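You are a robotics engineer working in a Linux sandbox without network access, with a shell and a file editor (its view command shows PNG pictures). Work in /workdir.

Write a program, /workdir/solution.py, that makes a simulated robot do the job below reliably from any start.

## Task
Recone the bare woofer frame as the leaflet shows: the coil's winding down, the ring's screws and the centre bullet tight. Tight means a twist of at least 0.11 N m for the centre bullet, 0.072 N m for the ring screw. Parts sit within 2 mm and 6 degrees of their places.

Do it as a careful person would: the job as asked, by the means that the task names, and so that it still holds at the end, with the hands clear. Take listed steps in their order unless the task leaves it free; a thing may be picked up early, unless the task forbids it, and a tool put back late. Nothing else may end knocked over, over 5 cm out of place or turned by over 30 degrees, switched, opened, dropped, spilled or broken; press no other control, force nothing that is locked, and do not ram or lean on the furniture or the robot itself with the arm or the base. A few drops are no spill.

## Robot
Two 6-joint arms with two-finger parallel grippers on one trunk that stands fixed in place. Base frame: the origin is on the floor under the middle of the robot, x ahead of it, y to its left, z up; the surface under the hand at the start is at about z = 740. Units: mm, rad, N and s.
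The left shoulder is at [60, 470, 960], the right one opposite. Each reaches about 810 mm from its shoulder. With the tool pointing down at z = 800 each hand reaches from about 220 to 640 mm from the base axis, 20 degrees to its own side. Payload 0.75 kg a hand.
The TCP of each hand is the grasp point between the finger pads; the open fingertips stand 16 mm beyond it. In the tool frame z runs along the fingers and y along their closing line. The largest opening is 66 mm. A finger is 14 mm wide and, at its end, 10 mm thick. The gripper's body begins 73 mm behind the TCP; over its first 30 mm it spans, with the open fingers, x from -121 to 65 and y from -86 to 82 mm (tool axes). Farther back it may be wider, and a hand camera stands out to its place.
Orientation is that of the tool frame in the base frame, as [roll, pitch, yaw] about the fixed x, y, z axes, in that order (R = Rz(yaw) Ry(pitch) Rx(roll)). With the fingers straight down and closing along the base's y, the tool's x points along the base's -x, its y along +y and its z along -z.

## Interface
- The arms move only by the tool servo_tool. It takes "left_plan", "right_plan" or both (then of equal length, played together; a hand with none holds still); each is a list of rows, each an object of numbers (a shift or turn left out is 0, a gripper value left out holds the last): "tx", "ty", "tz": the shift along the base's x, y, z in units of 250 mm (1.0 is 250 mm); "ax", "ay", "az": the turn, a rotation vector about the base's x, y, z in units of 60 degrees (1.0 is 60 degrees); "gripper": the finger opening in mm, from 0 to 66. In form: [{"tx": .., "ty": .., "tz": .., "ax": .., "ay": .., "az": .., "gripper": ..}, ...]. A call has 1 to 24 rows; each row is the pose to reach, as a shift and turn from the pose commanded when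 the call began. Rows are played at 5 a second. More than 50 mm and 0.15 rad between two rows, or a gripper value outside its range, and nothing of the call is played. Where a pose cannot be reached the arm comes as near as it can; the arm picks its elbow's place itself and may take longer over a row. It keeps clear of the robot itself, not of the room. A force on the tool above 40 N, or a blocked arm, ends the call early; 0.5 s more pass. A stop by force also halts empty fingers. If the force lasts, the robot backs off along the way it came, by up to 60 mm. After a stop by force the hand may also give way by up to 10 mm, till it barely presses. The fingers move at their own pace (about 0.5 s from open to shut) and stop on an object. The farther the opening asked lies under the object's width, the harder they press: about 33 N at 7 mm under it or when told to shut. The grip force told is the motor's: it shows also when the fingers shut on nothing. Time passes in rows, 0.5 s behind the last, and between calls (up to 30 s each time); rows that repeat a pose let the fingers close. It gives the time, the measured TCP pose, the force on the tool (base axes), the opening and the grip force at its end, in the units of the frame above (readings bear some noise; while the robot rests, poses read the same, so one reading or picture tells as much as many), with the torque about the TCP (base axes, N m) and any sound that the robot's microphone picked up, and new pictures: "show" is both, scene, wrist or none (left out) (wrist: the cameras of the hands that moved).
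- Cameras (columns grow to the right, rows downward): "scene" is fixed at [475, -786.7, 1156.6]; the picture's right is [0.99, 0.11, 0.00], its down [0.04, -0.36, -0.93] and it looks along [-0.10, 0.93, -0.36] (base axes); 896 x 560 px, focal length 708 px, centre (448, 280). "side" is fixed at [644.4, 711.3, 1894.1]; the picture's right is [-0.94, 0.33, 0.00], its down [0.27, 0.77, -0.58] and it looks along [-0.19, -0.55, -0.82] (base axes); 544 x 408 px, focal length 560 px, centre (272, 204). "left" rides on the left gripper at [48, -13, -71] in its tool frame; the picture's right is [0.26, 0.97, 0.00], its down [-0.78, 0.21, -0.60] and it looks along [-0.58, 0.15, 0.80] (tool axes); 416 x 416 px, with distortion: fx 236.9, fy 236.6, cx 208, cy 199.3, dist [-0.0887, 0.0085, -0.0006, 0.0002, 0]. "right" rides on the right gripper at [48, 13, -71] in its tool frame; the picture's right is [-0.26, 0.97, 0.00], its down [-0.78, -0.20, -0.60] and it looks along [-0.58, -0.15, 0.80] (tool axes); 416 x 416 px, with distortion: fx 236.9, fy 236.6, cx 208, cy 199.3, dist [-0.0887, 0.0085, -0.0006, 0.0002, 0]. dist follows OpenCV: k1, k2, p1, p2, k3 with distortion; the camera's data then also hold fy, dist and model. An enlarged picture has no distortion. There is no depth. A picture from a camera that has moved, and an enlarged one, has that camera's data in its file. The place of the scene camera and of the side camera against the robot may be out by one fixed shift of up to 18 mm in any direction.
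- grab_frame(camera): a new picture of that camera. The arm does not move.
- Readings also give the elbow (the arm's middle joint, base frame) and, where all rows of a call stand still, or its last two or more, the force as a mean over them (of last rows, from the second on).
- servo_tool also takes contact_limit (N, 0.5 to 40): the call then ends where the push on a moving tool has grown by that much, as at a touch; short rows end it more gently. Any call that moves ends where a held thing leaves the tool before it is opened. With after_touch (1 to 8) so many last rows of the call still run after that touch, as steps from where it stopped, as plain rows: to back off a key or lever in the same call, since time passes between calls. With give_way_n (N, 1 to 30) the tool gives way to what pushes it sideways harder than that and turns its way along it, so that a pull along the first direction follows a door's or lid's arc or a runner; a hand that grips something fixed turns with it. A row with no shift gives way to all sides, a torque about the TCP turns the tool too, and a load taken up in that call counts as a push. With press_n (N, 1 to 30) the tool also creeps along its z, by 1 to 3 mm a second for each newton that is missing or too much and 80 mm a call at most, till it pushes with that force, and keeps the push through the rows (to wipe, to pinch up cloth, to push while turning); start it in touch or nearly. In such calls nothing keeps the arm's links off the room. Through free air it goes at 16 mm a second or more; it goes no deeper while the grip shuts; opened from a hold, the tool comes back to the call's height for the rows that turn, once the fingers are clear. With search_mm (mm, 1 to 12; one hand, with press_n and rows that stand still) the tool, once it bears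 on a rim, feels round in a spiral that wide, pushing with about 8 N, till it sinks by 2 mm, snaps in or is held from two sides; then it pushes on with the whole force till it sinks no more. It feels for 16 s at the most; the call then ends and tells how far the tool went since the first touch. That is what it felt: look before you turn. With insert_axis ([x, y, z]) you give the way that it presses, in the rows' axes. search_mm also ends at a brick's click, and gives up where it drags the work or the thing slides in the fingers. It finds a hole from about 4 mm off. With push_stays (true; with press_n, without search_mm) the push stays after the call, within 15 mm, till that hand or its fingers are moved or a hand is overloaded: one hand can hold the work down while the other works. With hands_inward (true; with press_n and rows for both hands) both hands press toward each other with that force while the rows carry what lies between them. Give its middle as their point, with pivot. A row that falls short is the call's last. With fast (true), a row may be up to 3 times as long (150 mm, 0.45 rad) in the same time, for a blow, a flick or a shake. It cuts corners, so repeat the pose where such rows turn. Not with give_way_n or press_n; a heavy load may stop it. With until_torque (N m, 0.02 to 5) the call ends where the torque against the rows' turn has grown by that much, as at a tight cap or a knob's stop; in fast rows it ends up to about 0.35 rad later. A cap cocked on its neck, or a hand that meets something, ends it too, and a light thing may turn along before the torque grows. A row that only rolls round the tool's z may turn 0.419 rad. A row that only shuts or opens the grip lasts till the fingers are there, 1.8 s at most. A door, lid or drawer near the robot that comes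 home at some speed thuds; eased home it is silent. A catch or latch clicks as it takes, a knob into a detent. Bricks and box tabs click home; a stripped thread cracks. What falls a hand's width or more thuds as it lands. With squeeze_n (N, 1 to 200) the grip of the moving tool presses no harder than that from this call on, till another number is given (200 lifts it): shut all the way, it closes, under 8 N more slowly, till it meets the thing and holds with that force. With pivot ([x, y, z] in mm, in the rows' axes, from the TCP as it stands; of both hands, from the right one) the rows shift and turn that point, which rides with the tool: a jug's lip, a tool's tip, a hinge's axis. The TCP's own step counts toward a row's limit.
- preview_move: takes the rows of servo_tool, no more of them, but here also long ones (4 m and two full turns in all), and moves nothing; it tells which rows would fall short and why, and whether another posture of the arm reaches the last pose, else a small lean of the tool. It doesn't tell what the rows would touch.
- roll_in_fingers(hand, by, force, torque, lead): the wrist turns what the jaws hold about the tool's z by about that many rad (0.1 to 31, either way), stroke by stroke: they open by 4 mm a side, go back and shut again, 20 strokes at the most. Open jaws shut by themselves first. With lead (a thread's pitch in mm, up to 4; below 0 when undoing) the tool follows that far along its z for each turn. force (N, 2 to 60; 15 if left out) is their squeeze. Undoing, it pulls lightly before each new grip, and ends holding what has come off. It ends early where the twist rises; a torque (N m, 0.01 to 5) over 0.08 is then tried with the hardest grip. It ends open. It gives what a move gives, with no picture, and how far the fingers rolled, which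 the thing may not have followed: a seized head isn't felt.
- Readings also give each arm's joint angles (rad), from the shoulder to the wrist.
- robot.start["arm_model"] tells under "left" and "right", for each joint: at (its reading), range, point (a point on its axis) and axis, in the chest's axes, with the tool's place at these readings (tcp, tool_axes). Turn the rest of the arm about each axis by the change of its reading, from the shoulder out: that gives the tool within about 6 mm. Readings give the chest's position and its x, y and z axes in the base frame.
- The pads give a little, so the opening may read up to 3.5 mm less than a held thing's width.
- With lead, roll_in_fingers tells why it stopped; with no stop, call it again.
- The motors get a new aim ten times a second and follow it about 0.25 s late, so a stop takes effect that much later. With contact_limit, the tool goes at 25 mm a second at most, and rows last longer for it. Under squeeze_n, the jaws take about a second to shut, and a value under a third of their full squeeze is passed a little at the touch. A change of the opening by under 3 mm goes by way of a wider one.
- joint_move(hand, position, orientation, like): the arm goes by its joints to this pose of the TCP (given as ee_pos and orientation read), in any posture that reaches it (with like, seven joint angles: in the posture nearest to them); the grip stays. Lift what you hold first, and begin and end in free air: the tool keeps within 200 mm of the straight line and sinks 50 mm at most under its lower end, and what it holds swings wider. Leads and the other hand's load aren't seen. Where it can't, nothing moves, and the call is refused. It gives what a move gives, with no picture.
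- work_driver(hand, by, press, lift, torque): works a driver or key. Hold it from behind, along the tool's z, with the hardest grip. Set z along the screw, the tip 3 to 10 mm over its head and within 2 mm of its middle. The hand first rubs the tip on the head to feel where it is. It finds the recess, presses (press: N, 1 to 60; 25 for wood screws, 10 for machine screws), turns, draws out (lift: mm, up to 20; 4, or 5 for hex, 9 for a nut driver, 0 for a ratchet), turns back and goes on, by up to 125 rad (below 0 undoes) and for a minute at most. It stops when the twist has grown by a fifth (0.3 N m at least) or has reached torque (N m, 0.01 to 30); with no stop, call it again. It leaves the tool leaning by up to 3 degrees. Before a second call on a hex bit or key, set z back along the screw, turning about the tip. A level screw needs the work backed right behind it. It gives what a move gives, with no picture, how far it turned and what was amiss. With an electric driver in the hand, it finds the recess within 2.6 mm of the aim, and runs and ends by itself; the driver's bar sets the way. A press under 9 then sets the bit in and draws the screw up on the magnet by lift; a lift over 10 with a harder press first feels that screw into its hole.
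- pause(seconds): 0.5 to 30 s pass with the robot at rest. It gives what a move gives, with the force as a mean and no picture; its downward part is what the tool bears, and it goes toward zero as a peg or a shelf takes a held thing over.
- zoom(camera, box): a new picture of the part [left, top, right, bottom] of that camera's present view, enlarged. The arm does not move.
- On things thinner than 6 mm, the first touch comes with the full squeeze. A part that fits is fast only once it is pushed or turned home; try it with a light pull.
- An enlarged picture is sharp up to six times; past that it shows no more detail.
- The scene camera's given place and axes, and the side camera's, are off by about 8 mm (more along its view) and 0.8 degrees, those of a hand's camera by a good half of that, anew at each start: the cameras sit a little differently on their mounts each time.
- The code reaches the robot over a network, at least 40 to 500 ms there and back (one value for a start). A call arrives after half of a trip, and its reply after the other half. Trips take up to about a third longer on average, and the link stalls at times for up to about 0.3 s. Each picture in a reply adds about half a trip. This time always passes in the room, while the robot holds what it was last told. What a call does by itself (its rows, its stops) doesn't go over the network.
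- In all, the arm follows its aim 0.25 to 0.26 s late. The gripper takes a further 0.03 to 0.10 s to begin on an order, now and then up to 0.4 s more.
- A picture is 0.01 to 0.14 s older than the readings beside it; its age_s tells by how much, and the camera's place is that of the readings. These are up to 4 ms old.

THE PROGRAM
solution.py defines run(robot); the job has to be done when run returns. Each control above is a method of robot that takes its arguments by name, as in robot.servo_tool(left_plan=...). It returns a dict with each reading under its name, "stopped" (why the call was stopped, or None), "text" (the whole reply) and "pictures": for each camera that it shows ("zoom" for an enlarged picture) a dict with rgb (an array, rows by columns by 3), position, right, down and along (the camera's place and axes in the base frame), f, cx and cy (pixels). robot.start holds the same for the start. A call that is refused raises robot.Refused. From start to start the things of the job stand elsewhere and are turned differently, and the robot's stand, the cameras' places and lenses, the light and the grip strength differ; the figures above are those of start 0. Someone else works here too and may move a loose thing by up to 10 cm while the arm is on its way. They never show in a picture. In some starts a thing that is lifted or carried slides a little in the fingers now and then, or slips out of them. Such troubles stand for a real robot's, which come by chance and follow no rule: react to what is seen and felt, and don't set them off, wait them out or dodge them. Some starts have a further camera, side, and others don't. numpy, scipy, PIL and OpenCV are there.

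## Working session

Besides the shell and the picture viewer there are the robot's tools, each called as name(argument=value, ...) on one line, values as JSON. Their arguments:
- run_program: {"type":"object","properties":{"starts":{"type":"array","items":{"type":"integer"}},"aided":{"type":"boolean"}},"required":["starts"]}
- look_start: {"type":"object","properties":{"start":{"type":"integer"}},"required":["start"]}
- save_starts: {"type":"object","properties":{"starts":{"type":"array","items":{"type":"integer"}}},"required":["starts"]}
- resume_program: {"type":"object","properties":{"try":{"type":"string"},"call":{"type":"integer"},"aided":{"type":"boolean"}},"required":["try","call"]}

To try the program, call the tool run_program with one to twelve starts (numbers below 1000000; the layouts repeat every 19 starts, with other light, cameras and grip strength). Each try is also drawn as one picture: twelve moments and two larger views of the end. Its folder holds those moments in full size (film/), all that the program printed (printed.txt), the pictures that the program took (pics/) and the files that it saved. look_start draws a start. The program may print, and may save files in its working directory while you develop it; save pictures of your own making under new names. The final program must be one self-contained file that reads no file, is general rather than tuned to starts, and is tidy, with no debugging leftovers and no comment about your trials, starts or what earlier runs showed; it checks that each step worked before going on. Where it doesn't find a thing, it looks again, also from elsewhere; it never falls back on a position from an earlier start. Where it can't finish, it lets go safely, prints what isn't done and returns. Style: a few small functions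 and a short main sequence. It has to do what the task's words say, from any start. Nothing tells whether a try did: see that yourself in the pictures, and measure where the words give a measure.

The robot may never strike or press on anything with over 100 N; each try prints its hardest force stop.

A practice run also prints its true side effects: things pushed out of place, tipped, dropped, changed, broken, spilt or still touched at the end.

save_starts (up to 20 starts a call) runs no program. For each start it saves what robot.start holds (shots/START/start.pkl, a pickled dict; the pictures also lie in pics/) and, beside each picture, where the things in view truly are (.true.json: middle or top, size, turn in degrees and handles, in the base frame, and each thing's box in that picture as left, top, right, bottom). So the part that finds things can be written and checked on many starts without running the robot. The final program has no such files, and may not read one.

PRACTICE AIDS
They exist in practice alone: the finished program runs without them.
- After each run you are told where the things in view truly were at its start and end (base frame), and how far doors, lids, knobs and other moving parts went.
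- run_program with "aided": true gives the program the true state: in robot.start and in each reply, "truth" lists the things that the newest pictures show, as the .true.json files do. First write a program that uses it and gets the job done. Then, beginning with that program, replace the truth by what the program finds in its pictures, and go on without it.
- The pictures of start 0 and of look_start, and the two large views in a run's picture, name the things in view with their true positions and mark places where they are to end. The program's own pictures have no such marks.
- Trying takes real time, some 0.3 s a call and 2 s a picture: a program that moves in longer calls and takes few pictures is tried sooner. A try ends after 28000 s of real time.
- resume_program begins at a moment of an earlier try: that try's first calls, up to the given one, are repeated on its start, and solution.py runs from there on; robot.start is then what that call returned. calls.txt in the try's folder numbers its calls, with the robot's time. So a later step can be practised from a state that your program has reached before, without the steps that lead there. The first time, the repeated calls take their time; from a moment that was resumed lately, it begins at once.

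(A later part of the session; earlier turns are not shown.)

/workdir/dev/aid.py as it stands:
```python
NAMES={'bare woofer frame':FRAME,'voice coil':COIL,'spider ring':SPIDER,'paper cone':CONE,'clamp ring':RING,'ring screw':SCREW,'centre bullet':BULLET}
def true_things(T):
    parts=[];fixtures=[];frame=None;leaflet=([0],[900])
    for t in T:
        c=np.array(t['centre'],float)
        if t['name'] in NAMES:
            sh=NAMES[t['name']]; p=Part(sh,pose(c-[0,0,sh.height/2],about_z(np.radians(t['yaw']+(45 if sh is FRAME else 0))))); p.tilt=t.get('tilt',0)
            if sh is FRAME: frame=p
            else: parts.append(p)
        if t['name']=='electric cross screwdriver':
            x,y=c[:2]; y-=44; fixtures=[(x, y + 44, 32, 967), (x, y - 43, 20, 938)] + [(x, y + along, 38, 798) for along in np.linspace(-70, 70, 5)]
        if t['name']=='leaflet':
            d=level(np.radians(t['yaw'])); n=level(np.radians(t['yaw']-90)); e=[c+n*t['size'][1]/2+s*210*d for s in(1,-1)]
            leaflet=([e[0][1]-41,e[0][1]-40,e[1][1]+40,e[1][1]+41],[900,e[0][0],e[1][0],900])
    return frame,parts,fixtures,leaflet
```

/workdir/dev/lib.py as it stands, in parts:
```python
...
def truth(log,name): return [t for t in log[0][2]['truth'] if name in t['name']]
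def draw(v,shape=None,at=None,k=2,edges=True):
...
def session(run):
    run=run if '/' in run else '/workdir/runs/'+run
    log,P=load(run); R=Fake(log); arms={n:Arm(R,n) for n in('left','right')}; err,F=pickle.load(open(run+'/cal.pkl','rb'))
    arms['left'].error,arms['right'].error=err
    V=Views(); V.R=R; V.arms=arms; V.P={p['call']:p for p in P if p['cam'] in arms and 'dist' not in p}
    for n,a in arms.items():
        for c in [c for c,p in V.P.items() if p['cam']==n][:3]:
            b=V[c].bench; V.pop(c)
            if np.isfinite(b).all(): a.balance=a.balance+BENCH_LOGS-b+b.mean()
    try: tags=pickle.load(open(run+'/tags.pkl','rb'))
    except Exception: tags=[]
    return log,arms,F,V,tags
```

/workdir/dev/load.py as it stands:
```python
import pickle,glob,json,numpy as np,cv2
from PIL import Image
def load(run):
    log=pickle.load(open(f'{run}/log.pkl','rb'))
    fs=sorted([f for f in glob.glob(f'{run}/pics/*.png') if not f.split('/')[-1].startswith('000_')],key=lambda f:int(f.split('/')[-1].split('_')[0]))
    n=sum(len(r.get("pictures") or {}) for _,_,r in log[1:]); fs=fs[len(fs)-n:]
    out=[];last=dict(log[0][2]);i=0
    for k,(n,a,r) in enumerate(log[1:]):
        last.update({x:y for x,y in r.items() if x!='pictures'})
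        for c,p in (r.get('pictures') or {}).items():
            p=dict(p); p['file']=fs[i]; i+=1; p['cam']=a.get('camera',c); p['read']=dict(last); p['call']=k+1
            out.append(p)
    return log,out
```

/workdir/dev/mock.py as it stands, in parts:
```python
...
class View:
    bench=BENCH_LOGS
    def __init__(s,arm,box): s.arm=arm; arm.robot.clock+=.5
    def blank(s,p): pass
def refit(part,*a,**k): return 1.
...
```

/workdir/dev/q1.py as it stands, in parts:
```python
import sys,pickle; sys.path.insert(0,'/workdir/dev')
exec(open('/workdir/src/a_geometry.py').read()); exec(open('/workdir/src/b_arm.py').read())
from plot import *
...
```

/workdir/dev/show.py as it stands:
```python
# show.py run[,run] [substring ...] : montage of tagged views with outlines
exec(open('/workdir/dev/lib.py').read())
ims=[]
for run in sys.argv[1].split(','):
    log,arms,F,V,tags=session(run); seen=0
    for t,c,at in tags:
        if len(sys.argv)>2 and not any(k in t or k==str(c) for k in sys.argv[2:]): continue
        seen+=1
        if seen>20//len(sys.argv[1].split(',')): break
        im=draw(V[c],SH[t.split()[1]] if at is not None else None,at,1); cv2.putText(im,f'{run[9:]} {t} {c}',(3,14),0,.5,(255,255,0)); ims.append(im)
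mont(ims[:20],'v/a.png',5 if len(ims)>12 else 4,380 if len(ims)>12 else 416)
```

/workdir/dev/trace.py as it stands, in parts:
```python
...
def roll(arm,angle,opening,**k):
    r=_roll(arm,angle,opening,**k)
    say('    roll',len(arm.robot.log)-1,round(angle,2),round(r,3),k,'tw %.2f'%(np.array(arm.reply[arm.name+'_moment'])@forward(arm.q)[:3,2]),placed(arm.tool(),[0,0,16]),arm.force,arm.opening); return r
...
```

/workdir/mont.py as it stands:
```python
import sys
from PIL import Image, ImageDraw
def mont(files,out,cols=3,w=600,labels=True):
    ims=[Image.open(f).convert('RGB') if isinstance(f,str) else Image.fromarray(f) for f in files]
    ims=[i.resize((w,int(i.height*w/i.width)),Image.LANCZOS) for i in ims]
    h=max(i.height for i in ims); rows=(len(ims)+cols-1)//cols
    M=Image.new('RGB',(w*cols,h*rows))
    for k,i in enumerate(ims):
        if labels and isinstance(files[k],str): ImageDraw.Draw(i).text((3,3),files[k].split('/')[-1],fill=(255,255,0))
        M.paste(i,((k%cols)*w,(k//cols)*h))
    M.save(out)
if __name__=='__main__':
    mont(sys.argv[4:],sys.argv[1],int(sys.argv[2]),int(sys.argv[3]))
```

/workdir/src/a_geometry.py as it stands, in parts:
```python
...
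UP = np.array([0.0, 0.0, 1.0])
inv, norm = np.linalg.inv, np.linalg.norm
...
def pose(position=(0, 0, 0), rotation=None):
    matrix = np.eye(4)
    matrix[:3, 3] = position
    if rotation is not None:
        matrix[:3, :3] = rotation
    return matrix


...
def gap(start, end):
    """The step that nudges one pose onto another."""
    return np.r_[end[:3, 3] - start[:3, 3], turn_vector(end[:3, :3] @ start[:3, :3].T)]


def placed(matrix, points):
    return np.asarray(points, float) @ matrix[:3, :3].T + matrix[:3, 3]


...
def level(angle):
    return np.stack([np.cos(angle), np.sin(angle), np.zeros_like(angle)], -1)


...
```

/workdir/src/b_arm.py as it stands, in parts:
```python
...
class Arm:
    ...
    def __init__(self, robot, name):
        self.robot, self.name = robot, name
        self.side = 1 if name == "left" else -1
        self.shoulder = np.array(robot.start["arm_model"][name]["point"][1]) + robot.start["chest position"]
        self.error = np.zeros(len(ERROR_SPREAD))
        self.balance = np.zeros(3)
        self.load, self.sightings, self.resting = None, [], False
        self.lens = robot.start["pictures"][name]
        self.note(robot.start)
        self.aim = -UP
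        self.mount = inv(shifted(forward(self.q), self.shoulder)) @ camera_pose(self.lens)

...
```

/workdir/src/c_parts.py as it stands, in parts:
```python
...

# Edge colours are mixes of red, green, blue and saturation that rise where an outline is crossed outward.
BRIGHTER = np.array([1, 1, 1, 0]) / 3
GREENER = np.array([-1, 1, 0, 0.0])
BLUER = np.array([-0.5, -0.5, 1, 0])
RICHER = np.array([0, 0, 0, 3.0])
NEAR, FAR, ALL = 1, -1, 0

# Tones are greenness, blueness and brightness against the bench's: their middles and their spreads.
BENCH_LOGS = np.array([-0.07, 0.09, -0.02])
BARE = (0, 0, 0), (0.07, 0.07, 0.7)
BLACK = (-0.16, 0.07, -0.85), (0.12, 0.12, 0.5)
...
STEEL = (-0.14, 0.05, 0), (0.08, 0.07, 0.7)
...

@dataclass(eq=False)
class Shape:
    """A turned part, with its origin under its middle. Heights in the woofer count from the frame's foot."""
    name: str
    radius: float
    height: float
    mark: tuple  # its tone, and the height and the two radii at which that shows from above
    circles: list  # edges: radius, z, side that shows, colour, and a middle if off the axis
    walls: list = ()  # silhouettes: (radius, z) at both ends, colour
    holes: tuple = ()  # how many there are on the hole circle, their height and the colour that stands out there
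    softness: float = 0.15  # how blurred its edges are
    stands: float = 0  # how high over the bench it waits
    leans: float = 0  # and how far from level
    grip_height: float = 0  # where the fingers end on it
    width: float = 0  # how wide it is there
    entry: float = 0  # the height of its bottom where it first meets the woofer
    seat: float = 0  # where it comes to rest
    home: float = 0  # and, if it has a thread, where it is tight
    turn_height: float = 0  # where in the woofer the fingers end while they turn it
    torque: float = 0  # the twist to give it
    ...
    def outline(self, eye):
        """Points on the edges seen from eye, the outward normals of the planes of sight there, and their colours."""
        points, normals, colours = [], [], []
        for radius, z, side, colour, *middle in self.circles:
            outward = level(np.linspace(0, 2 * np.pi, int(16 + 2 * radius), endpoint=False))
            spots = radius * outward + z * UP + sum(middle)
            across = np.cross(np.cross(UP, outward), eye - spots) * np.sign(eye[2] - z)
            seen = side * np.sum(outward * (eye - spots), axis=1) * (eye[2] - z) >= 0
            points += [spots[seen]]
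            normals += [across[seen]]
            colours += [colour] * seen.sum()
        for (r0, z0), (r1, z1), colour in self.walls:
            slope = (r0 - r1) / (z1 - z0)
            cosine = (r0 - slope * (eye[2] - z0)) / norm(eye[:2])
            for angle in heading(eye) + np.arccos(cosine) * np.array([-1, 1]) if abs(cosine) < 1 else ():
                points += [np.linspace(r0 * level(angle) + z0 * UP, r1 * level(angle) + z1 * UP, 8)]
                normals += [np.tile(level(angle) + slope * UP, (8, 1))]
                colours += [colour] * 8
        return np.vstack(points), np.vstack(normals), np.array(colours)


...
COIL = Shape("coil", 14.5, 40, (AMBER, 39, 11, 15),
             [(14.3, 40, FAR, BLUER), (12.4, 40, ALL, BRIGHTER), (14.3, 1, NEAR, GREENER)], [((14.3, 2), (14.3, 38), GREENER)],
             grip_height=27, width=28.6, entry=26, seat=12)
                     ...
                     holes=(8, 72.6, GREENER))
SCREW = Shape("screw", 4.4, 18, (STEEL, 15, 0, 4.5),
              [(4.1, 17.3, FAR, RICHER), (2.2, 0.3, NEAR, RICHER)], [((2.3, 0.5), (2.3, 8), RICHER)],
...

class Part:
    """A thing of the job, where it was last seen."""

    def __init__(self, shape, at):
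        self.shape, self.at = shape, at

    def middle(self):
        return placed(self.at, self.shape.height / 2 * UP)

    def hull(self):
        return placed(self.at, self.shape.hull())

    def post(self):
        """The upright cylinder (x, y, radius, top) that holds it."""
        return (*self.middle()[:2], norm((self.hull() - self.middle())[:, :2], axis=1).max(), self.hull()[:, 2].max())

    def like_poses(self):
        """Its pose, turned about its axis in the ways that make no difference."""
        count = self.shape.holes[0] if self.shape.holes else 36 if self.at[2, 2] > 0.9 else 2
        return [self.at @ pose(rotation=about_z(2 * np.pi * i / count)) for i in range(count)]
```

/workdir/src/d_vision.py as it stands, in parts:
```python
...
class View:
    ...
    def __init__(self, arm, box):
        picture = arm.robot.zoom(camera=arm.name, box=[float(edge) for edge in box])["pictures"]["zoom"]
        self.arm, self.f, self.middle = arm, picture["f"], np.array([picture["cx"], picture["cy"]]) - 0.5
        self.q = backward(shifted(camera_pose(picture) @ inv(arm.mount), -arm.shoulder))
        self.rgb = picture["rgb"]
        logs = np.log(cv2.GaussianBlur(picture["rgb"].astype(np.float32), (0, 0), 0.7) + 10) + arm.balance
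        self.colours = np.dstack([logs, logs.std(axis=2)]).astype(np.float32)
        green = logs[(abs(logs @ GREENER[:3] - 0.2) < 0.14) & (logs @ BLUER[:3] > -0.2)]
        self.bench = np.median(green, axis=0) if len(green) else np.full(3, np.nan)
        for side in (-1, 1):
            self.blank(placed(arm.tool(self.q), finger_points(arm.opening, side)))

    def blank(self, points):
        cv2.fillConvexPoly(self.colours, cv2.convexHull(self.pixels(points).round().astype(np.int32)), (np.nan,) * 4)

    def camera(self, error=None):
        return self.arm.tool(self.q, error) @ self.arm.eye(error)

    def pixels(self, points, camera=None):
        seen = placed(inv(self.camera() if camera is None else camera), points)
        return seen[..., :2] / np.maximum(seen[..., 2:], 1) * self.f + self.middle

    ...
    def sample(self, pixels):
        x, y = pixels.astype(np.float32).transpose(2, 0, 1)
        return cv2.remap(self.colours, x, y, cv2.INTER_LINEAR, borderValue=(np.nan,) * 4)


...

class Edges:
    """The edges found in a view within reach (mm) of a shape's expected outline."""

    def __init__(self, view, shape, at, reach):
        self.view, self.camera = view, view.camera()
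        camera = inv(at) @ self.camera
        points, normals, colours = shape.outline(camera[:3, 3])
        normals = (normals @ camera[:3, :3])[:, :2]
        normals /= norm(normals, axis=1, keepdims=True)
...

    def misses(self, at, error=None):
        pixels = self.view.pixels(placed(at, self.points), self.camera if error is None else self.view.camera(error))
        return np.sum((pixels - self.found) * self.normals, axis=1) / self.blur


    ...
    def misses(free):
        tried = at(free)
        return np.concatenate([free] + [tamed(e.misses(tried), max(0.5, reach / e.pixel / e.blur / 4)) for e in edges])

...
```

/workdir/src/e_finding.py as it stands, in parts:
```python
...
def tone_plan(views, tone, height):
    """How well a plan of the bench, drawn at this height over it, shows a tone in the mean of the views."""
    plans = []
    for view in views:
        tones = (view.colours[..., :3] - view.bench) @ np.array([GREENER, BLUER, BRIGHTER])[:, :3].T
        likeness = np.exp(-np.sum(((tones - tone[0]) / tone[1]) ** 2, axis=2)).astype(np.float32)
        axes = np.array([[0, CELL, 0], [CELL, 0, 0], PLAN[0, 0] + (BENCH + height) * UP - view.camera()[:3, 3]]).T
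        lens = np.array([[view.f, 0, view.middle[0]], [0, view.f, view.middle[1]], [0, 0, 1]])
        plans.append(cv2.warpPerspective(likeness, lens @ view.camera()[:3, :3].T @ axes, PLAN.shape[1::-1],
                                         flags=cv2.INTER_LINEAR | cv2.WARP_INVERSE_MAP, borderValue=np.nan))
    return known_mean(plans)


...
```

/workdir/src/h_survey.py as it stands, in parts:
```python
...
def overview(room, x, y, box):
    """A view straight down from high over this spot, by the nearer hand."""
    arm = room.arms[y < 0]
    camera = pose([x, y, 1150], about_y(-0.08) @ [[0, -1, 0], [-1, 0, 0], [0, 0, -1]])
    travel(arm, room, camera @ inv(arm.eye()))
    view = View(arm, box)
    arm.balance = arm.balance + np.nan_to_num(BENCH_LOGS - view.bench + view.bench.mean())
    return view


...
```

View /workdir/v/a.png

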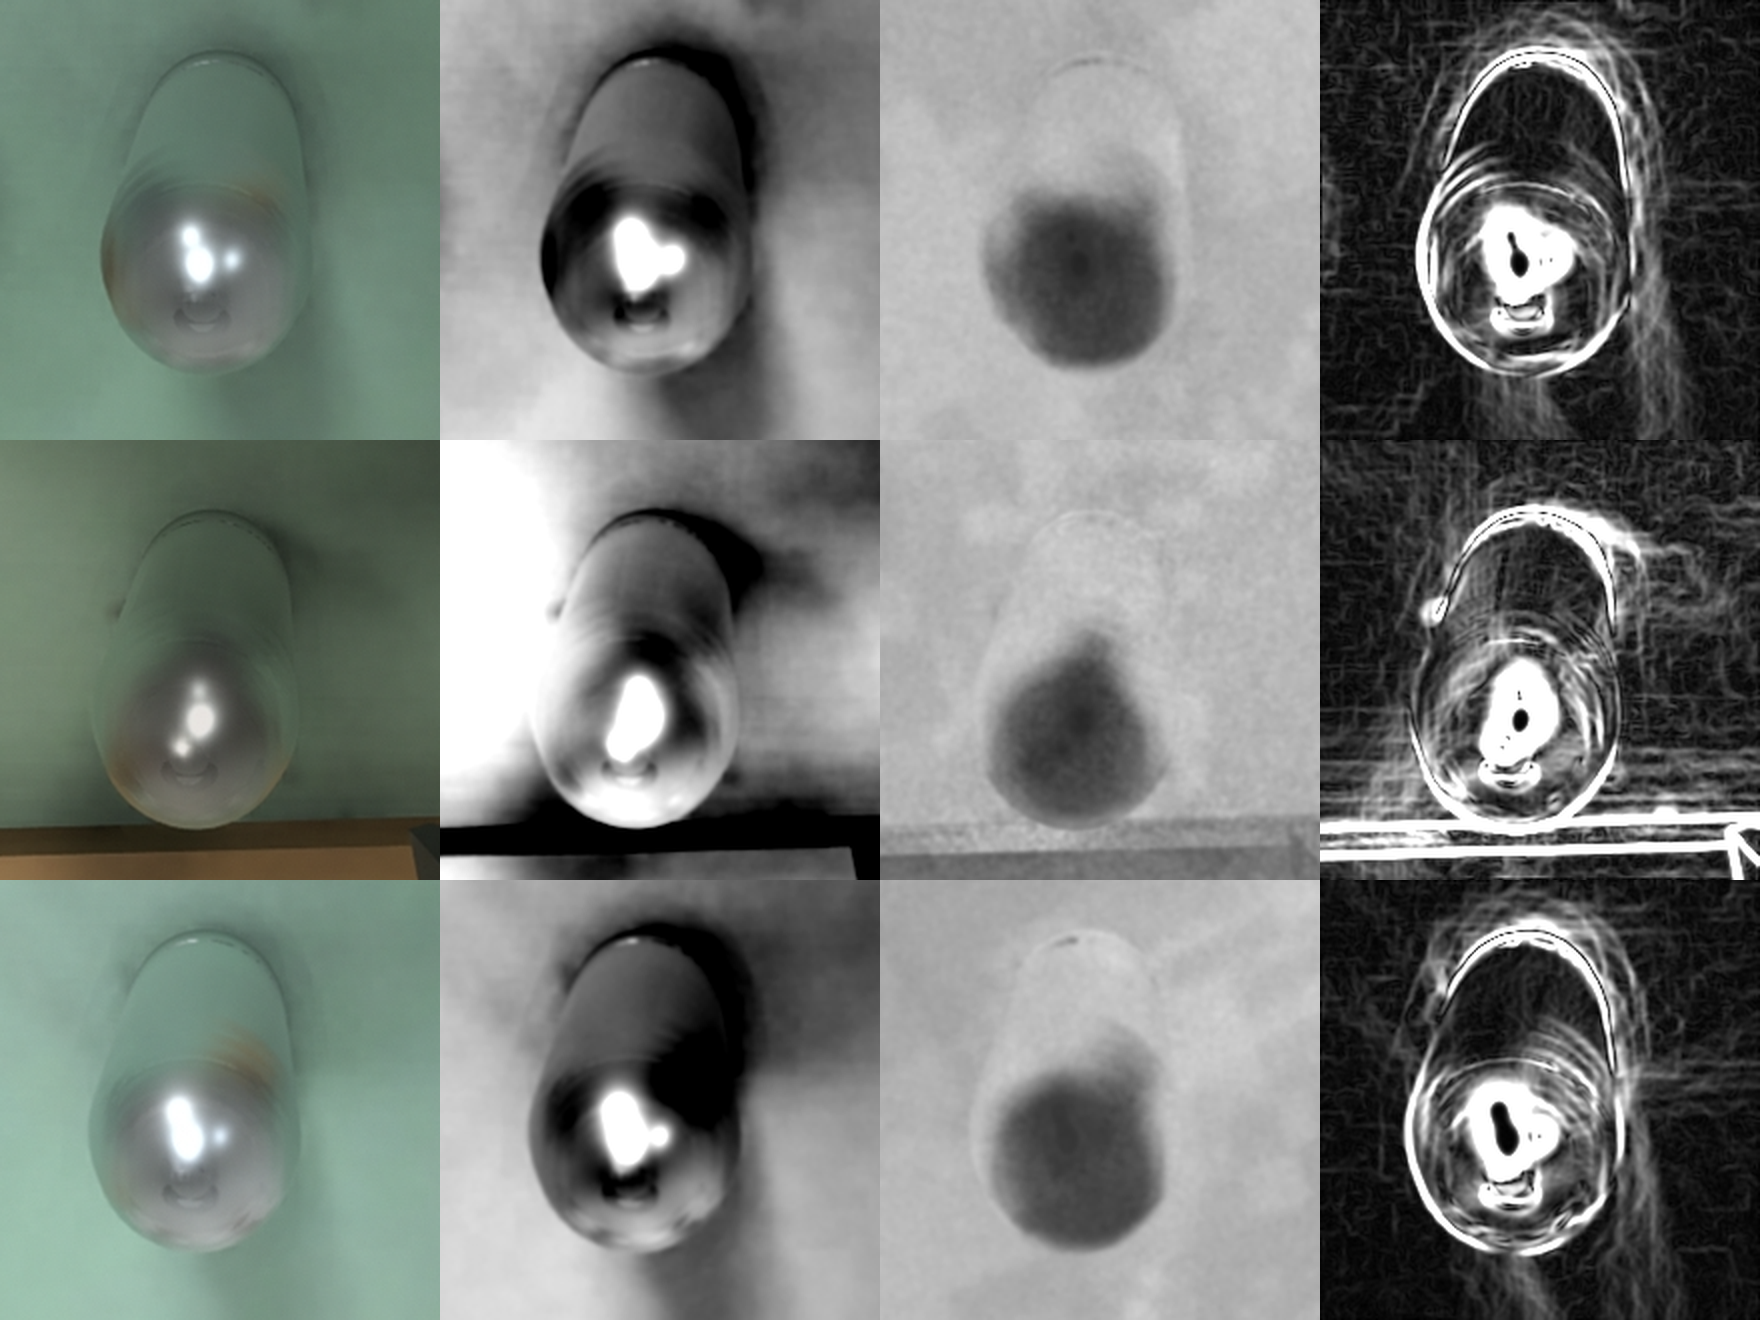

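```bash
cd /workdir; for s in 7 10; do grep -v "c g " runs/025_start$s/out.txt | awk '/^> plan/{n++} n==1' | cut -c1-200; done; grep -v "c g " runs/025_start2/out.txt | awk '/^> plan/{n++} n==1' | tail -22 | cut -c1-200;  python3 dev/show.py 025_start2,025_start7,025_start10 watch_woofer weigh check
```

```text
> plan 110 t 235.5 w 250 cpu 25
< plan right [ 397. -324.  744.] tilt 0 span 335 place 0
> pick 110 t 235.5 w 251 cpu 25 right
  fit pick ring [112] [ 0.61 -1.22  0.82] [0. 0. 0.] 0.83 at [ 397.6 -325.4  744.8] true [401.0, -321.0, 744.0] y-98 t0
  fit pick ring [114] [-0.07  0.08 -0.15] [ 0.  0. -0.] 0.85 at [ 397.5 -325.4  744.7] true [401.0, -321.0, 744.0] y-98 t0
    grip 121 15.5 19.2
    grip 122 15.5 20.1
  fit weigh_grip ring [124] [1.13 2.92 0.06] [-0.  -0.3  2.7] 0.91 at [ 399.4 -322.6  774.7] true [403.0, -319.0, 774.0] y-95 t1
> insert 125 t 259.0 w 274 cpu 26 right
  fit watch_woofer/s frame [128] [ 0.01 -0.03  0.  ] [ 0.  0. -0.] 0.73 at [350.7 -51.3 776. ] true [351.0, -48.0, 776.0] y91 t0
  fit watch_woofer frame [129] [ 0.24 -0.24  0.  ] [0. 0. 0.] 1.0 at [350.9 -51.3 776. ] true [351.0, -48.0, 776.0] y91 t0
  fit weigh_grip ring [132] [-0.15 -0.16  0.36] [-0.3  0.2  0.2] 0.76 at [351.3 -50.5 831.9] true [352.0, -47.0, 831.0] y-89 t1
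> lower 138 t 274.8 w 297 cpu 26 right
      c l 138 [0.   0.59 8.15] 0.2 [2.3 5.4 3.8]
      c l 139 [-0.51 -0.32  4.7 ] 0.6 [ -9.1 -15.8   0.8]
      c l 140 [-0.62 -0.32  2.62] 0.8 [ -7.8 -13.    2.9]
      c l 141 [-0.13 -0.33  0.92] 0.8 [-2.6 -3.5  4.7]
      c l 142 [ 0.17 -0.13  0.61] 0.7 [ -5.9 -10.3   9.3]
      c l 143 [ 0.27 -0.03  0.61] 0.7 [-6.3 -9.6 12.8]
< lower 0.61
> check_seated 147 t 286.1 w 315 cpu 27 right ring
  fit check_seated frame [147] [0.92 0.84 0.  ] [ 0.   0.  -0.4] 0.65 at [351.8 -50.5 779. ] true [351.0, -48.0, 776.0] y90 t0
  fit check_seated ring [148, 149] [-0.4   0.13  0.47] [-0.2  0.1 -0. ] 0.65 at [351.4 -50.4 809.5] true [351.0, -47.0, 809.0] y-90 t0
> plan 118 t 258.6 w 269 cpu 25
< plan right [ 359. -155.  744.] tilt 0 span 493 place 0
> pick 118 t 258.6 w 269 cpu 26 right
  fit pick ring [121] [-1.09 -1.59  0.05] [ 0.   0.  -0.2] 0.98 at [ 358.2 -156.9  744. ] true [361.0, -159.0, 744.0] y-95 t0
  fit pick ring [123] [-0.07 -0.25 -0.02] [ 0.   0.  -0.2] 0.97 at [ 358.1 -157.1  744. ] true [361.0, -159.0, 744.0] y-95 t0
    grip 128 15.7 15.3
    grip 129 15.7 15.3
  fit weigh_grip ring [131] [-0.19  1.96 -0.26] [ 0.4 -0.3 -1.3] 0.87 at [ 359.7 -153.9  774. ] true [362.0, -156.0, 774.0] y-96 t0
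> insert 132 t 283.7 w 297 cpu 26 right
  fit watch_woofer/s frame [135] [ 0.01 -0.03  0.  ] [ 0.  0. -0.] 0.75 at [375.   23.7 776. ] true [377.0, 22.0, 776.0] y-87 t0
  fit watch_woofer frame [136] [0. 0. 0.] [0. 0. 0.] 0.0 at [375.1  23.7 776. ] true [377.0, 22.0, 776.0] y-87 t0
  fit weigh_grip ring [139] [-0.83  0.18  1.28] [-0.5  1.   0.1] 0.86 at [375.   24.1 831.1] true [378.0, 23.0, 830.0] y-177 t1
> lower 145 t 300.5 w 325 cpu 27 right
      c l 145 [0.4  0.44 8.79] 1.1 [2.4 1.9 4.4]
      c l 146 [0.29 0.26 6.9 ] 1.2 [-7.8 -8.6  2.5]
      c l 147 [-0.53 -0.02  3.65] 1.6 [-5.2 -6.7  3.5]
      c l 148 [-0.44 -0.2   1.75] 1.6 [ -9.6 -12.5   4.3]
      c l 149 [-0.34  0.4   1.24] 1.4 [1.6 0.3 7. ]
      c l 150 [-0.24  0.4   1.14] 1.4 [-1.2 -1.9 11.7]
< lower 1.14
> check_seated 154 t 312.2 w 345 cpu 27 right ring
  fit check_seated frame [154] [0.32 0.28 0.  ] [0.  0.  0.2] 0.62 at [375.4  23.9 779. ] true [377.0, 22.0, 776.0] y-87 t0
  fit check_seated ring [155, 156] [ 0.13 -0.    0.01] [-0.2 -0.2  0. ] 0.66 at [375.5  24.  809. ] true [378.0, 23.0, 809.0] y-177 t0
      c l 175 [0.18 0.95 9.07] 2.5 [2.3 4.8 4.2]
      c l 176 [0.1  0.35 6.53] 2.2 [-12.  -18.4   2.9]
      c l 177 [0.1  0.35 6.53] 2.2 [-2.9 -4.2  6. ]
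      c l 178 [0.38 0.46 5.99] 2.1 [-13.7 -23.    5.4]
      c l 179 [0.57 0.27 5.06] 2.0 [-11.1 -20.8   7.7]
      c l 180 [0.88 0.27 4.56] 2.0 [-11.  -17.4   8.9]
< lower 4.56
  fit watch_woofer/s frame [182] [ 0.01 -0.01  0.  ] [ 0.  0. -0.] 0.69 at [370.2 119.9 776. ] true [371.0, 114.0, 776.0] y-177 t0
  fit watch_woofer frame [183] [3.82 0.8  0.  ] [ 0.  0. -0.] 0.63 at [374.  120.7 776. ] true [371.0, 114.0, 776.0] y-177 t0
  fit weigh_grip ring [185] [1.45 1.26 1.82] [1.1 4.2 0.1] 0.67 at [374.  120.5 829.7] true [371.0, 114.0, 835.0] y-42 t7
> lower 199 t 335.8 w 385 cpu 27 right
      c l 199 [-0.42  0.33  7.25] 1.9 [-3.7 -4.7  3.8]
      c l 200 [0.08 0.41 6.39] 1.7 [-1.7 -1.1  4.3]
      c l 201 [ 0.87 -0.09  3.53] 1.8 [ -5.8 -11.1   3.2]
      c l 202 [ 1.17 -0.2   1.82] 1.8 [-1.9 -3.6  4. ]
      c l 203 [ 0.48  0.17 -1.84] 1.9 [-11.4 -23.3   4.2]
      c l 204 [ 1.2   0.79 -1.9 ] 1.9 [-12.2 -24.4   5.6]
      c l 205 [ 1.41  1.09 -2.08] 1.8 [ 6.8 17.  11.4]
< lower -2.08
> check_seated 209 t 348.4 w 402 cpu 28 right ring
  fit check_seated frame [209] [-2.33 -0.06  0.  ] [0.  0.  0.4] 0.57 at [371.7 120.7 779. ] true [371.0, 115.0, 776.0] y-177 t0
  fit check_seated ring [210, 211] [-1.04  0.12  0.42] [-0.1 -0.1  0.1] 0.68 at [370.7 120.8 809.4] true [372.0, 115.0, 809.0] y-42 t0
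```

View /workdir/v/a.png

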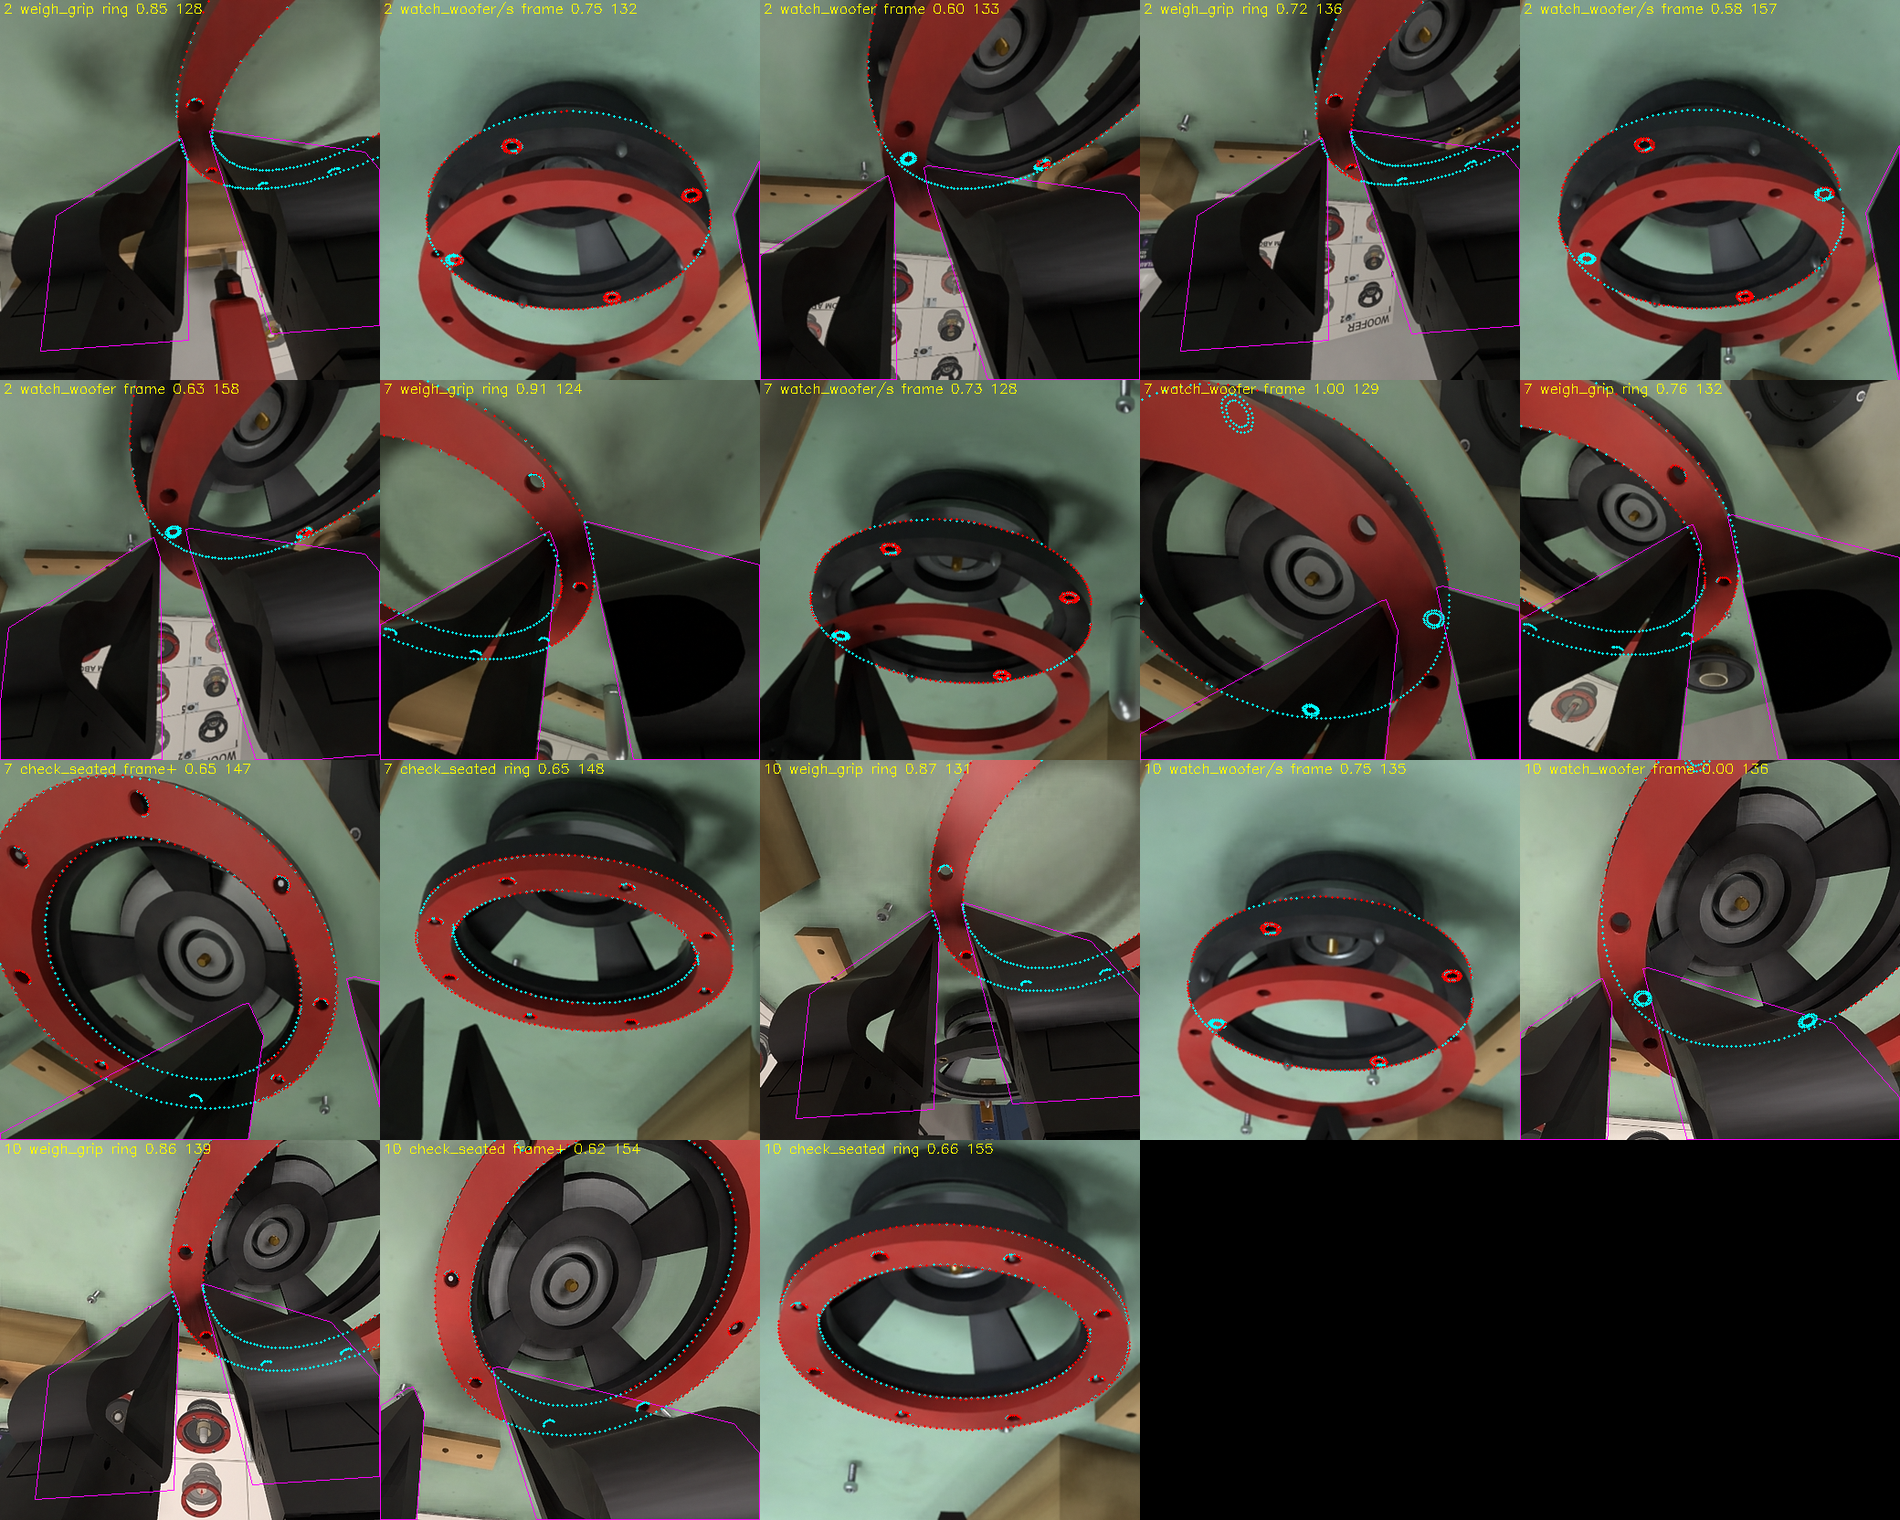

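```bash
cd /workdir; cat > dev/q28.py <<'E'
exec(open('/workdir/dev/lib.py').read())
log,arms,F,V,tags=session('011_start10'); t=truth(log,'bullet')[0]; ims=[]
for c in(79,81,83,85):
    v=V[c]; L=np.log(cv2.GaussianBlur(v.rgb.astype(np.float32),(0,0),1.0)+10)
    g=np.sqrt(sum(cv2.Sobel(L[...,i],-1,1,0)**2+cv2.Sobel(L[...,i],-1,0,1)**2 for i in range(3)))/8
    ims+=[v.rgb,np.dstack([np.clip(g*5000,0,255).astype(np.uint8)]*3)]; print(c,v.camera()[:3,3]-t['centre'],v.f)
mont(ims,'v/a.png',4,440)
E
python3 dev/q28.py
```

```text
79 [-134.49   41.29  149.23] 932.0
81 [-271.94  111.74  130.22] 1412.2
83 [-160.15  -93.71  130.56] 1032.3
85 [-54.   176.15 138.5 ] 1047.8
```

View /workdir/v/a.png

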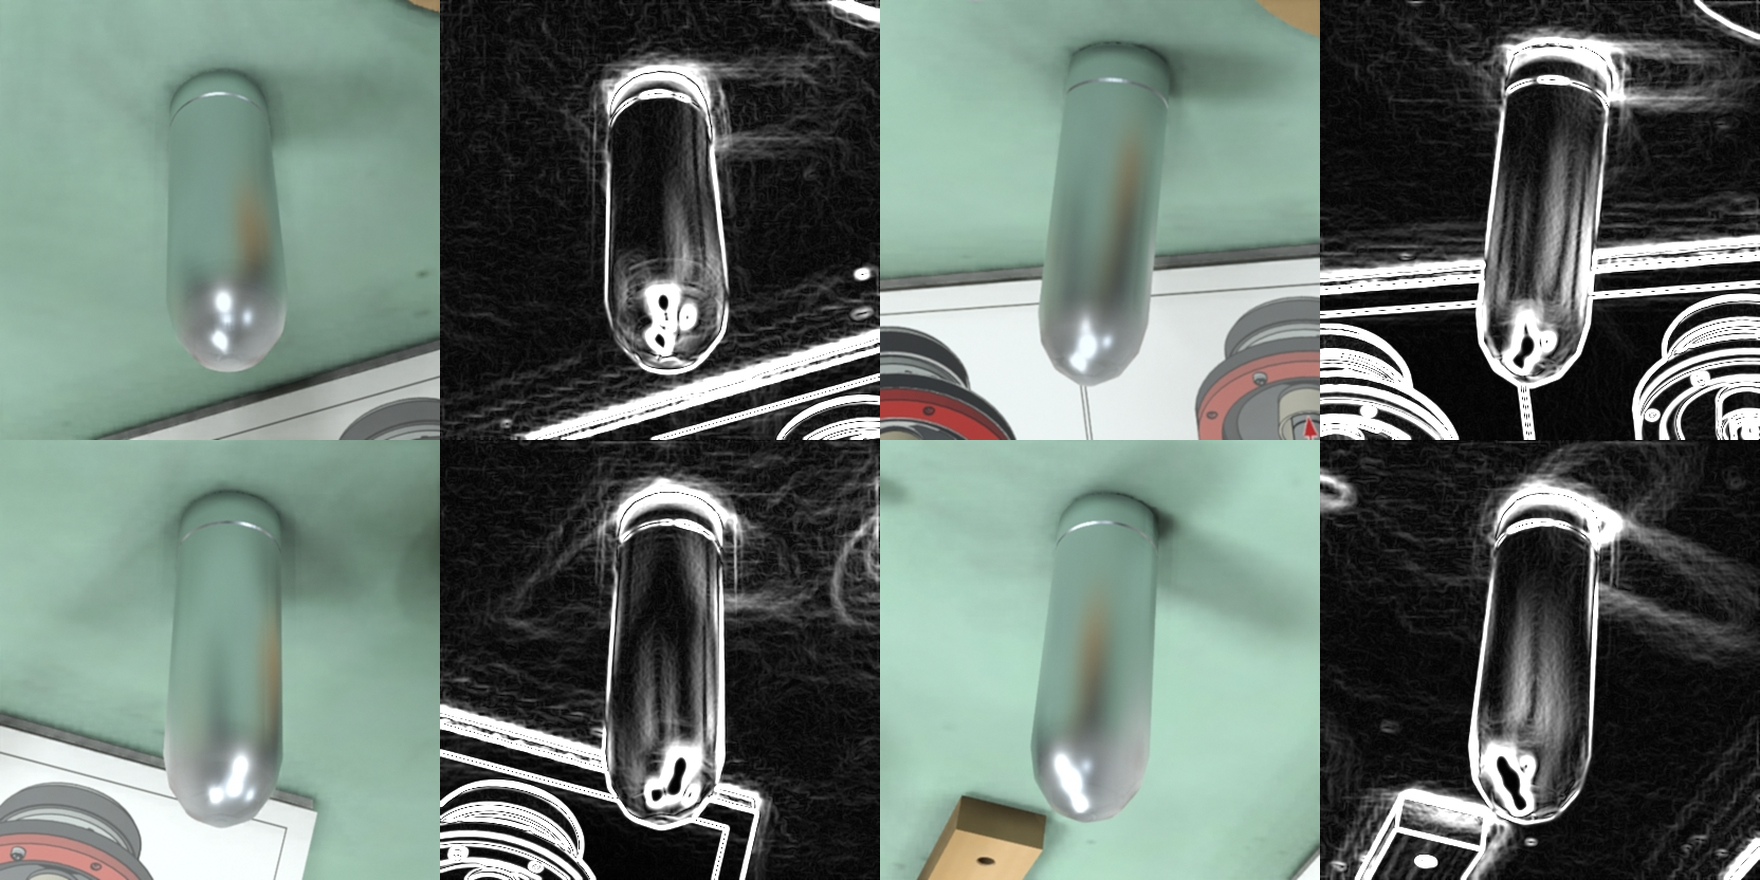

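```bash
cd /workdir; python3 - <<'E'
p='src/c_parts.py'; s=open(p).read()
s=s.replace('''# Edge colours are mixes of red, green, blue and saturation that rise where an outline is crossed outward.
BRIGHTER = np.array([1, 1, 1, 0]) / 3
GREENER = np.array([-1, 1, 0, 0.0])
BLUER = np.array([-0.5, -0.5, 1, 0])
RICHER = np.array([0, 0, 0, 3.0])
''','''# Edge colours are mixes of red, green and blue that rise where an outline is crossed outward.
BRIGHTER = np.array([1, 1, 1]) / 3
GREENER = np.array([-1, 1, 0.0])
BLUER = np.array([-0.5, -0.5, 1])
''')
s=s.replace("BENCH_LOGS = np.array([-0.07, 0.09, -0.02])\n","")
s=s.replace('''    circles: list  # edges: radius, z, side that shows, colour, and a middle if off the axis
    walls: list = ()  # silhouettes: (radius, z) at both ends, colour
''','''    circles: list = ()  # edges: radius, z, side that shows, colour, and a middle if off the axis
    bodies: list = ()  # convex bodies whose silhouettes show, each as its (radius, z) from the bottom up
''')
s=s.replace("    softness: float = 0.15  # how blurred its edges are\n","")
a=s.index("        for (r0, z0), (r1, z1), colour in self.walls:"); b=s.index("        return np.vstack(points), np.vstack(normals)")
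s=s[:a]+'''        for body in self.bodies:
            spots, across = silhouette(body, eye, self.height / 30)
            points, normals, colours = points + [spots], normals + [across], colours + [GREENER] * len(spots)
'''+s[b:]
s=s.replace('''@dataclass(eq=False)
class Shape:''','''def silhouette(body, eye, spacing):
    """Points round a convex turned body as seen from eye, and the outward normals of the planes of sight there."""
    rims = np.vstack([radius * level(np.linspace(0, 2 * np.pi, 32, endpoint=False)) + z * UP for radius, z in body])
    axes = np.linalg.svd([rims.mean(axis=0) - eye])[2]
    seen = (rims - eye) @ axes.T
    corners = rims[cv2.convexHull(np.float32(seen[:, 1:] / seen[:, :1]), returnPoints=False)[:, 0]]
    sides = np.roll(corners, -1, axis=0) - corners
    ends = np.cumsum(norm(sides @ axes[1:].T, axis=1))
    along = np.interp(np.arange(0, ends[-1], spacing), np.r_[0, ends], np.arange(len(ends) + 1))
    which = along.astype(int)
    points = corners[which] + (along - which)[:, None] * sides[which]
    normals = np.cross(points - eye, sides[which])
    return points, normals * np.sign(normals @ (eye - rims.mean(axis=0)))[:, None]


@dataclass(eq=False)
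class Shape:''')
s=s.replace("[(14.3, 40, FAR, BLUER), (12.4, 40, ALL, BRIGHTER), (14.3, 1, NEAR, GREENER)], [((14.3, 2), (14.3, 38), GREENER)],","[(12.4, 40, ALL, BRIGHTER)], [[(14.3, 0.5), (14.3, 40)]],")
a=s.index('SCREW = Shape('); b=s.index("\n\nclass Part:")
s=s[:a]+'''SCREW = Shape("screw", 4.4, 18, (STEEL, 15, 0, 4.5), bodies=[[(2.3, 0), (2.3, 14)], [(4.3, 14), (4.3, 17), (3.3, 18)]],
              grip_height=13, width=8.6, entry=73, seat=64, home=59, turn_height=73.4, torque=0.1)
BULLET = Shape("bullet", 11.5, 74, (STEEL, 64, 0, 10), bodies=[[(11.5, 0), (11.5, 58), (10, 65), (6.5, 70.5), (2, 74)]],
               grip_height=48, width=23, entry=52, seat=33, home=26, turn_height=77, torque=0.15)
'''+s[b:]
open(p,'w').write(s)

p='src/d_vision.py'; s=open(p).read()
s=s.replace('''        logs = np.log(cv2.GaussianBlur(picture["rgb"].astype(np.float32), (0, 0), 0.7) + 10) + arm.balance
        self.colours = np.dstack([logs, logs.std(axis=2)]).astype(np.float32)
        green = logs[(abs(logs @ GREENER[:3] - 0.2) < 0.14) & (logs @ BLUER[:3] > -0.2)]
''','''        self.colours = np.log(cv2.GaussianBlur(picture["rgb"].astype(np.float32), (0, 0), 0.7) + 10)
        green = self.colours[(abs(self.colours @ GREENER - 0.2) < 0.14) & (self.colours @ BLUER > -0.2)]
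''')
s=s.replace("(np.nan,) * 4","(np.nan,) * 3")
a=s.index("class Edges:"); b=s.index("    def misses(self, at, error=None):")
s=s[:a]+'''def agreed(rises, normals):
    """Where, on its line across the outline, each edge lies at the one shift of the picture that suits most of them."""
    middle = (rises.shape[1] - 1) / 2
    shifts = np.mgrid[-middle:middle:41j, -middle:middle:41j].reshape(2, -1)
    places = np.rint(middle + normals @ shifts[:, norm(shifts, axis=0) <= middle]).astype(int)
    votes = np.take_along_axis(np.minimum(rises, 0.3), places, axis=1).sum(axis=0)
    return places[:, votes.argmax()]


class Edges:
    """The edges found in a view within reach (mm) of a shape's expected outline. On steel, any change of colour counts."""

    def __init__(self, view, shape, at, reach):
        self.view, self.camera = view, view.camera()
        camera = inv(at) @ self.camera
        points, normals, colours = shape.outline(camera[:3, 3])
        normals = (normals @ camera[:3, :3])[:, :2]
        normals /= norm(normals, axis=1, keepdims=True)
        self.pixel = max(np.median(placed(inv(camera), points)[:, 2]), 20) / view.f
        self.blur = max(1.0, 0.15 / self.pixel)
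        count = int(max(reach / self.pixel / self.blur, 1.5) * 2) + 2
        steps = np.arange(-count, count + 1) * self.blur / 2
        expected = view.pixels(placed(at, points))
        shades = np.exp(view.sample(expected[:, None] + steps[:, None] * normals[:, None]))
        shades /= np.nansum(shades, axis=1, keepdims=True) / np.maximum(np.isfinite(shades).sum(axis=1, keepdims=True), 1)
        visible = np.isfinite(shades[:, count - 3:count + 4]).all(axis=(1, 2))
        changes = np.nan_to_num(shades[:, 3:] + shades[:, 2:-1] - shades[:, 1:-2] - shades[:, :-3])
        rises = likely = np.einsum("nsc,nc->ns", changes, colours)
        if shape.mark[0] is STEEL:
            rises = 3 * norm(changes, axis=2)
            likely = rises * (abs(np.arange(rises.shape[1]) - agreed(rises, normals)[:, None]) < 4)
        best = 1 + likely[:, 1:-1].argmax(axis=1)
        before, peak, after = (rises[np.arange(len(best)), best + i] for i in (-1, 0, 1))
        offsets = steps[best] + self.blur * (0.75 + (before - after) / np.minimum(before - 2 * peak + after, -1e-6) / 4)
        good = visible & (peak > 0.12) & (peak >= before) & (peak >= after)
        self.points, self.normals, self.visible = points[good], normals[good], visible.sum()
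        self.found = (expected + offsets[:, None] * normals)[good]

'''+s[b:]
open(p,'w').write(s)
p='src/e_finding.py'; s=open(p).read()
s=s.replace("(view.colours[..., :3] - view.bench) @ np.array([GREENER, BLUER, BRIGHTER])[:, :3].T","(view.colours - view.bench) @ np.array([GREENER, BLUER, BRIGHTER]).T")
open(p,'w').write(s)
p='src/h_survey.py'; s=open(p).read()
s=s.replace('''    view = View(arm, box)
    arm.balance = arm.balance + np.nan_to_num(BENCH_LOGS - view.bench + view.bench.mean())
    return view
''','''    return View(arm, box)
''')
open(p,'w').write(s)
p='src/b_arm.py'; s=open(p).read()
s=s.replace("        self.balance = np.zeros(3)\n","")
open(p,'w').write(s)
p='dev/lib.py'; s=open(p).read()
a=s.index("    for n,a in arms.items():\n        for c in"); b=s.index("    try: tags=")
s=s[:a]+s[b:]
open(p,'w').write(s)
p='dev/mock.py'; s=open(p).read(); s=s.replace("    bench=BENCH_LOGS\n",""); open(p,'w').write(s)
E
cat > dev/q29.py <<'E'
exec(open('/workdir/dev/lib.py').read())
D=[]
log,arms,F,V,tags=session('011_start10'); t=truth(log,'bullet')[0]
D+=[(V[c],pose(np.r_[t['centre'][:2],740])) for c in(79,81,83,85)]
for run in('025_start2','025_start7','025_start10'):
    log,arms,F,V,tags=session(run); D+=[(V[c],at) for t,c,at in tags if 'bullet' in t][:2]
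P=[Part(BULLET,at) for v,at in D]
def fitall(reaches):
    return [refit(p,[v],[3,3,.5,0,0,0],reaches,least=0) for p,(v,_) in zip(P,D)]
print(np.round(fitall((6,3,1,.5)),2))
def body(x): return [[(x[0],0),(x[1],x[2]),(x[3],x[4]),(x[5],x[6]),(x[7],x[8])]]
x=np.array([11.5,11.5,58,10,65,6.5,70.5,2,74.])
def score():
    s=0
    for p,(v,_) in zip(P,D):
        e=Edges(v,BULLET,p.at,.6); s+=np.sum(np.exp(-(e.misses(p.at)*e.pixel*e.blur/.25)**2))/max(e.visible,1)
    return s/len(P)
for step in(.6,.4,.3,.2,.1):
    for _ in range(3):
        for i in range(9):
            S=[]
            for d in(0,-step,step):
                y=x.copy(); y[i]+=d*(2 if i in(2,4,6) else 1); BULLET.bodies=body(y); S.append((score(),tuple(y)))
            x=np.array(max(S)[1])
    BULLET.bodies=body(x); q=fitall((1,.5)); print(x,round(score(),2),np.round(q,2))
print([gap(at,p.at)[:3].round(1).tolist() for p,(v,at) in zip(P,D)])
mont([draw(v,BULLET,p.at,2)[166:-166,166:-166] if i>3 else draw(v,BULLET,p.at,1) for i,(p,(v,_)) in enumerate(zip(P,D))],'v/a.png',5,400)
E
python3 dev/q29.py
```

```text
[0.73 0.75 0.75 0.69 0.86 0.69 0.79 0.75 0.7  0.74]
[11.5 11.5 58.  10.  65.   6.5 70.5  2.  74. ] 0.65 [0.73 0.72 0.65 0.76 0.89 0.71 0.86 0.7  0.72 0.74]
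[11.5 11.5 58.8 10.  65.   6.1 70.5  2.4 74. ] 0.68 [0.73 0.76 0.75 0.76 0.86 0.76 0.74 0.8  0.77 0.74]
[11.5 11.5 58.8 10.  65.   6.1 70.5  2.1 74. ] 0.67 [0.75 0.67 0.71 0.76 0.89 0.76 0.81 0.8  0.79 0.74]
[11.5 11.5 59.2 10.  65.   6.3 70.5  1.9 73.8] 0.67 [0.68 0.81 0.74 0.79 0.86 0.74 0.84 0.73 0.79 0.76]
[11.5 11.5 59.2 10.  65.   6.3 70.3  1.9 73.8] 0.65 [0.76 0.71 0.74 0.81 0.89 0.76 0.79 0.64 0.77 0.74]
[[-0.3, 0.6, 0.8], [-0.6, 0.8, 0.7], [-1.6, 0.8, 1.1], [-0.8, 0.7, 1.3], [-1.0, -0.3, 0.1], [-1.0, -0.1, -0.1], [0.6, -1.4, 1.6], [1.1, -1.5, 0.8], [-1.6, -1.9, -0.6], [-0.1, -0.4, -0.7]]
```

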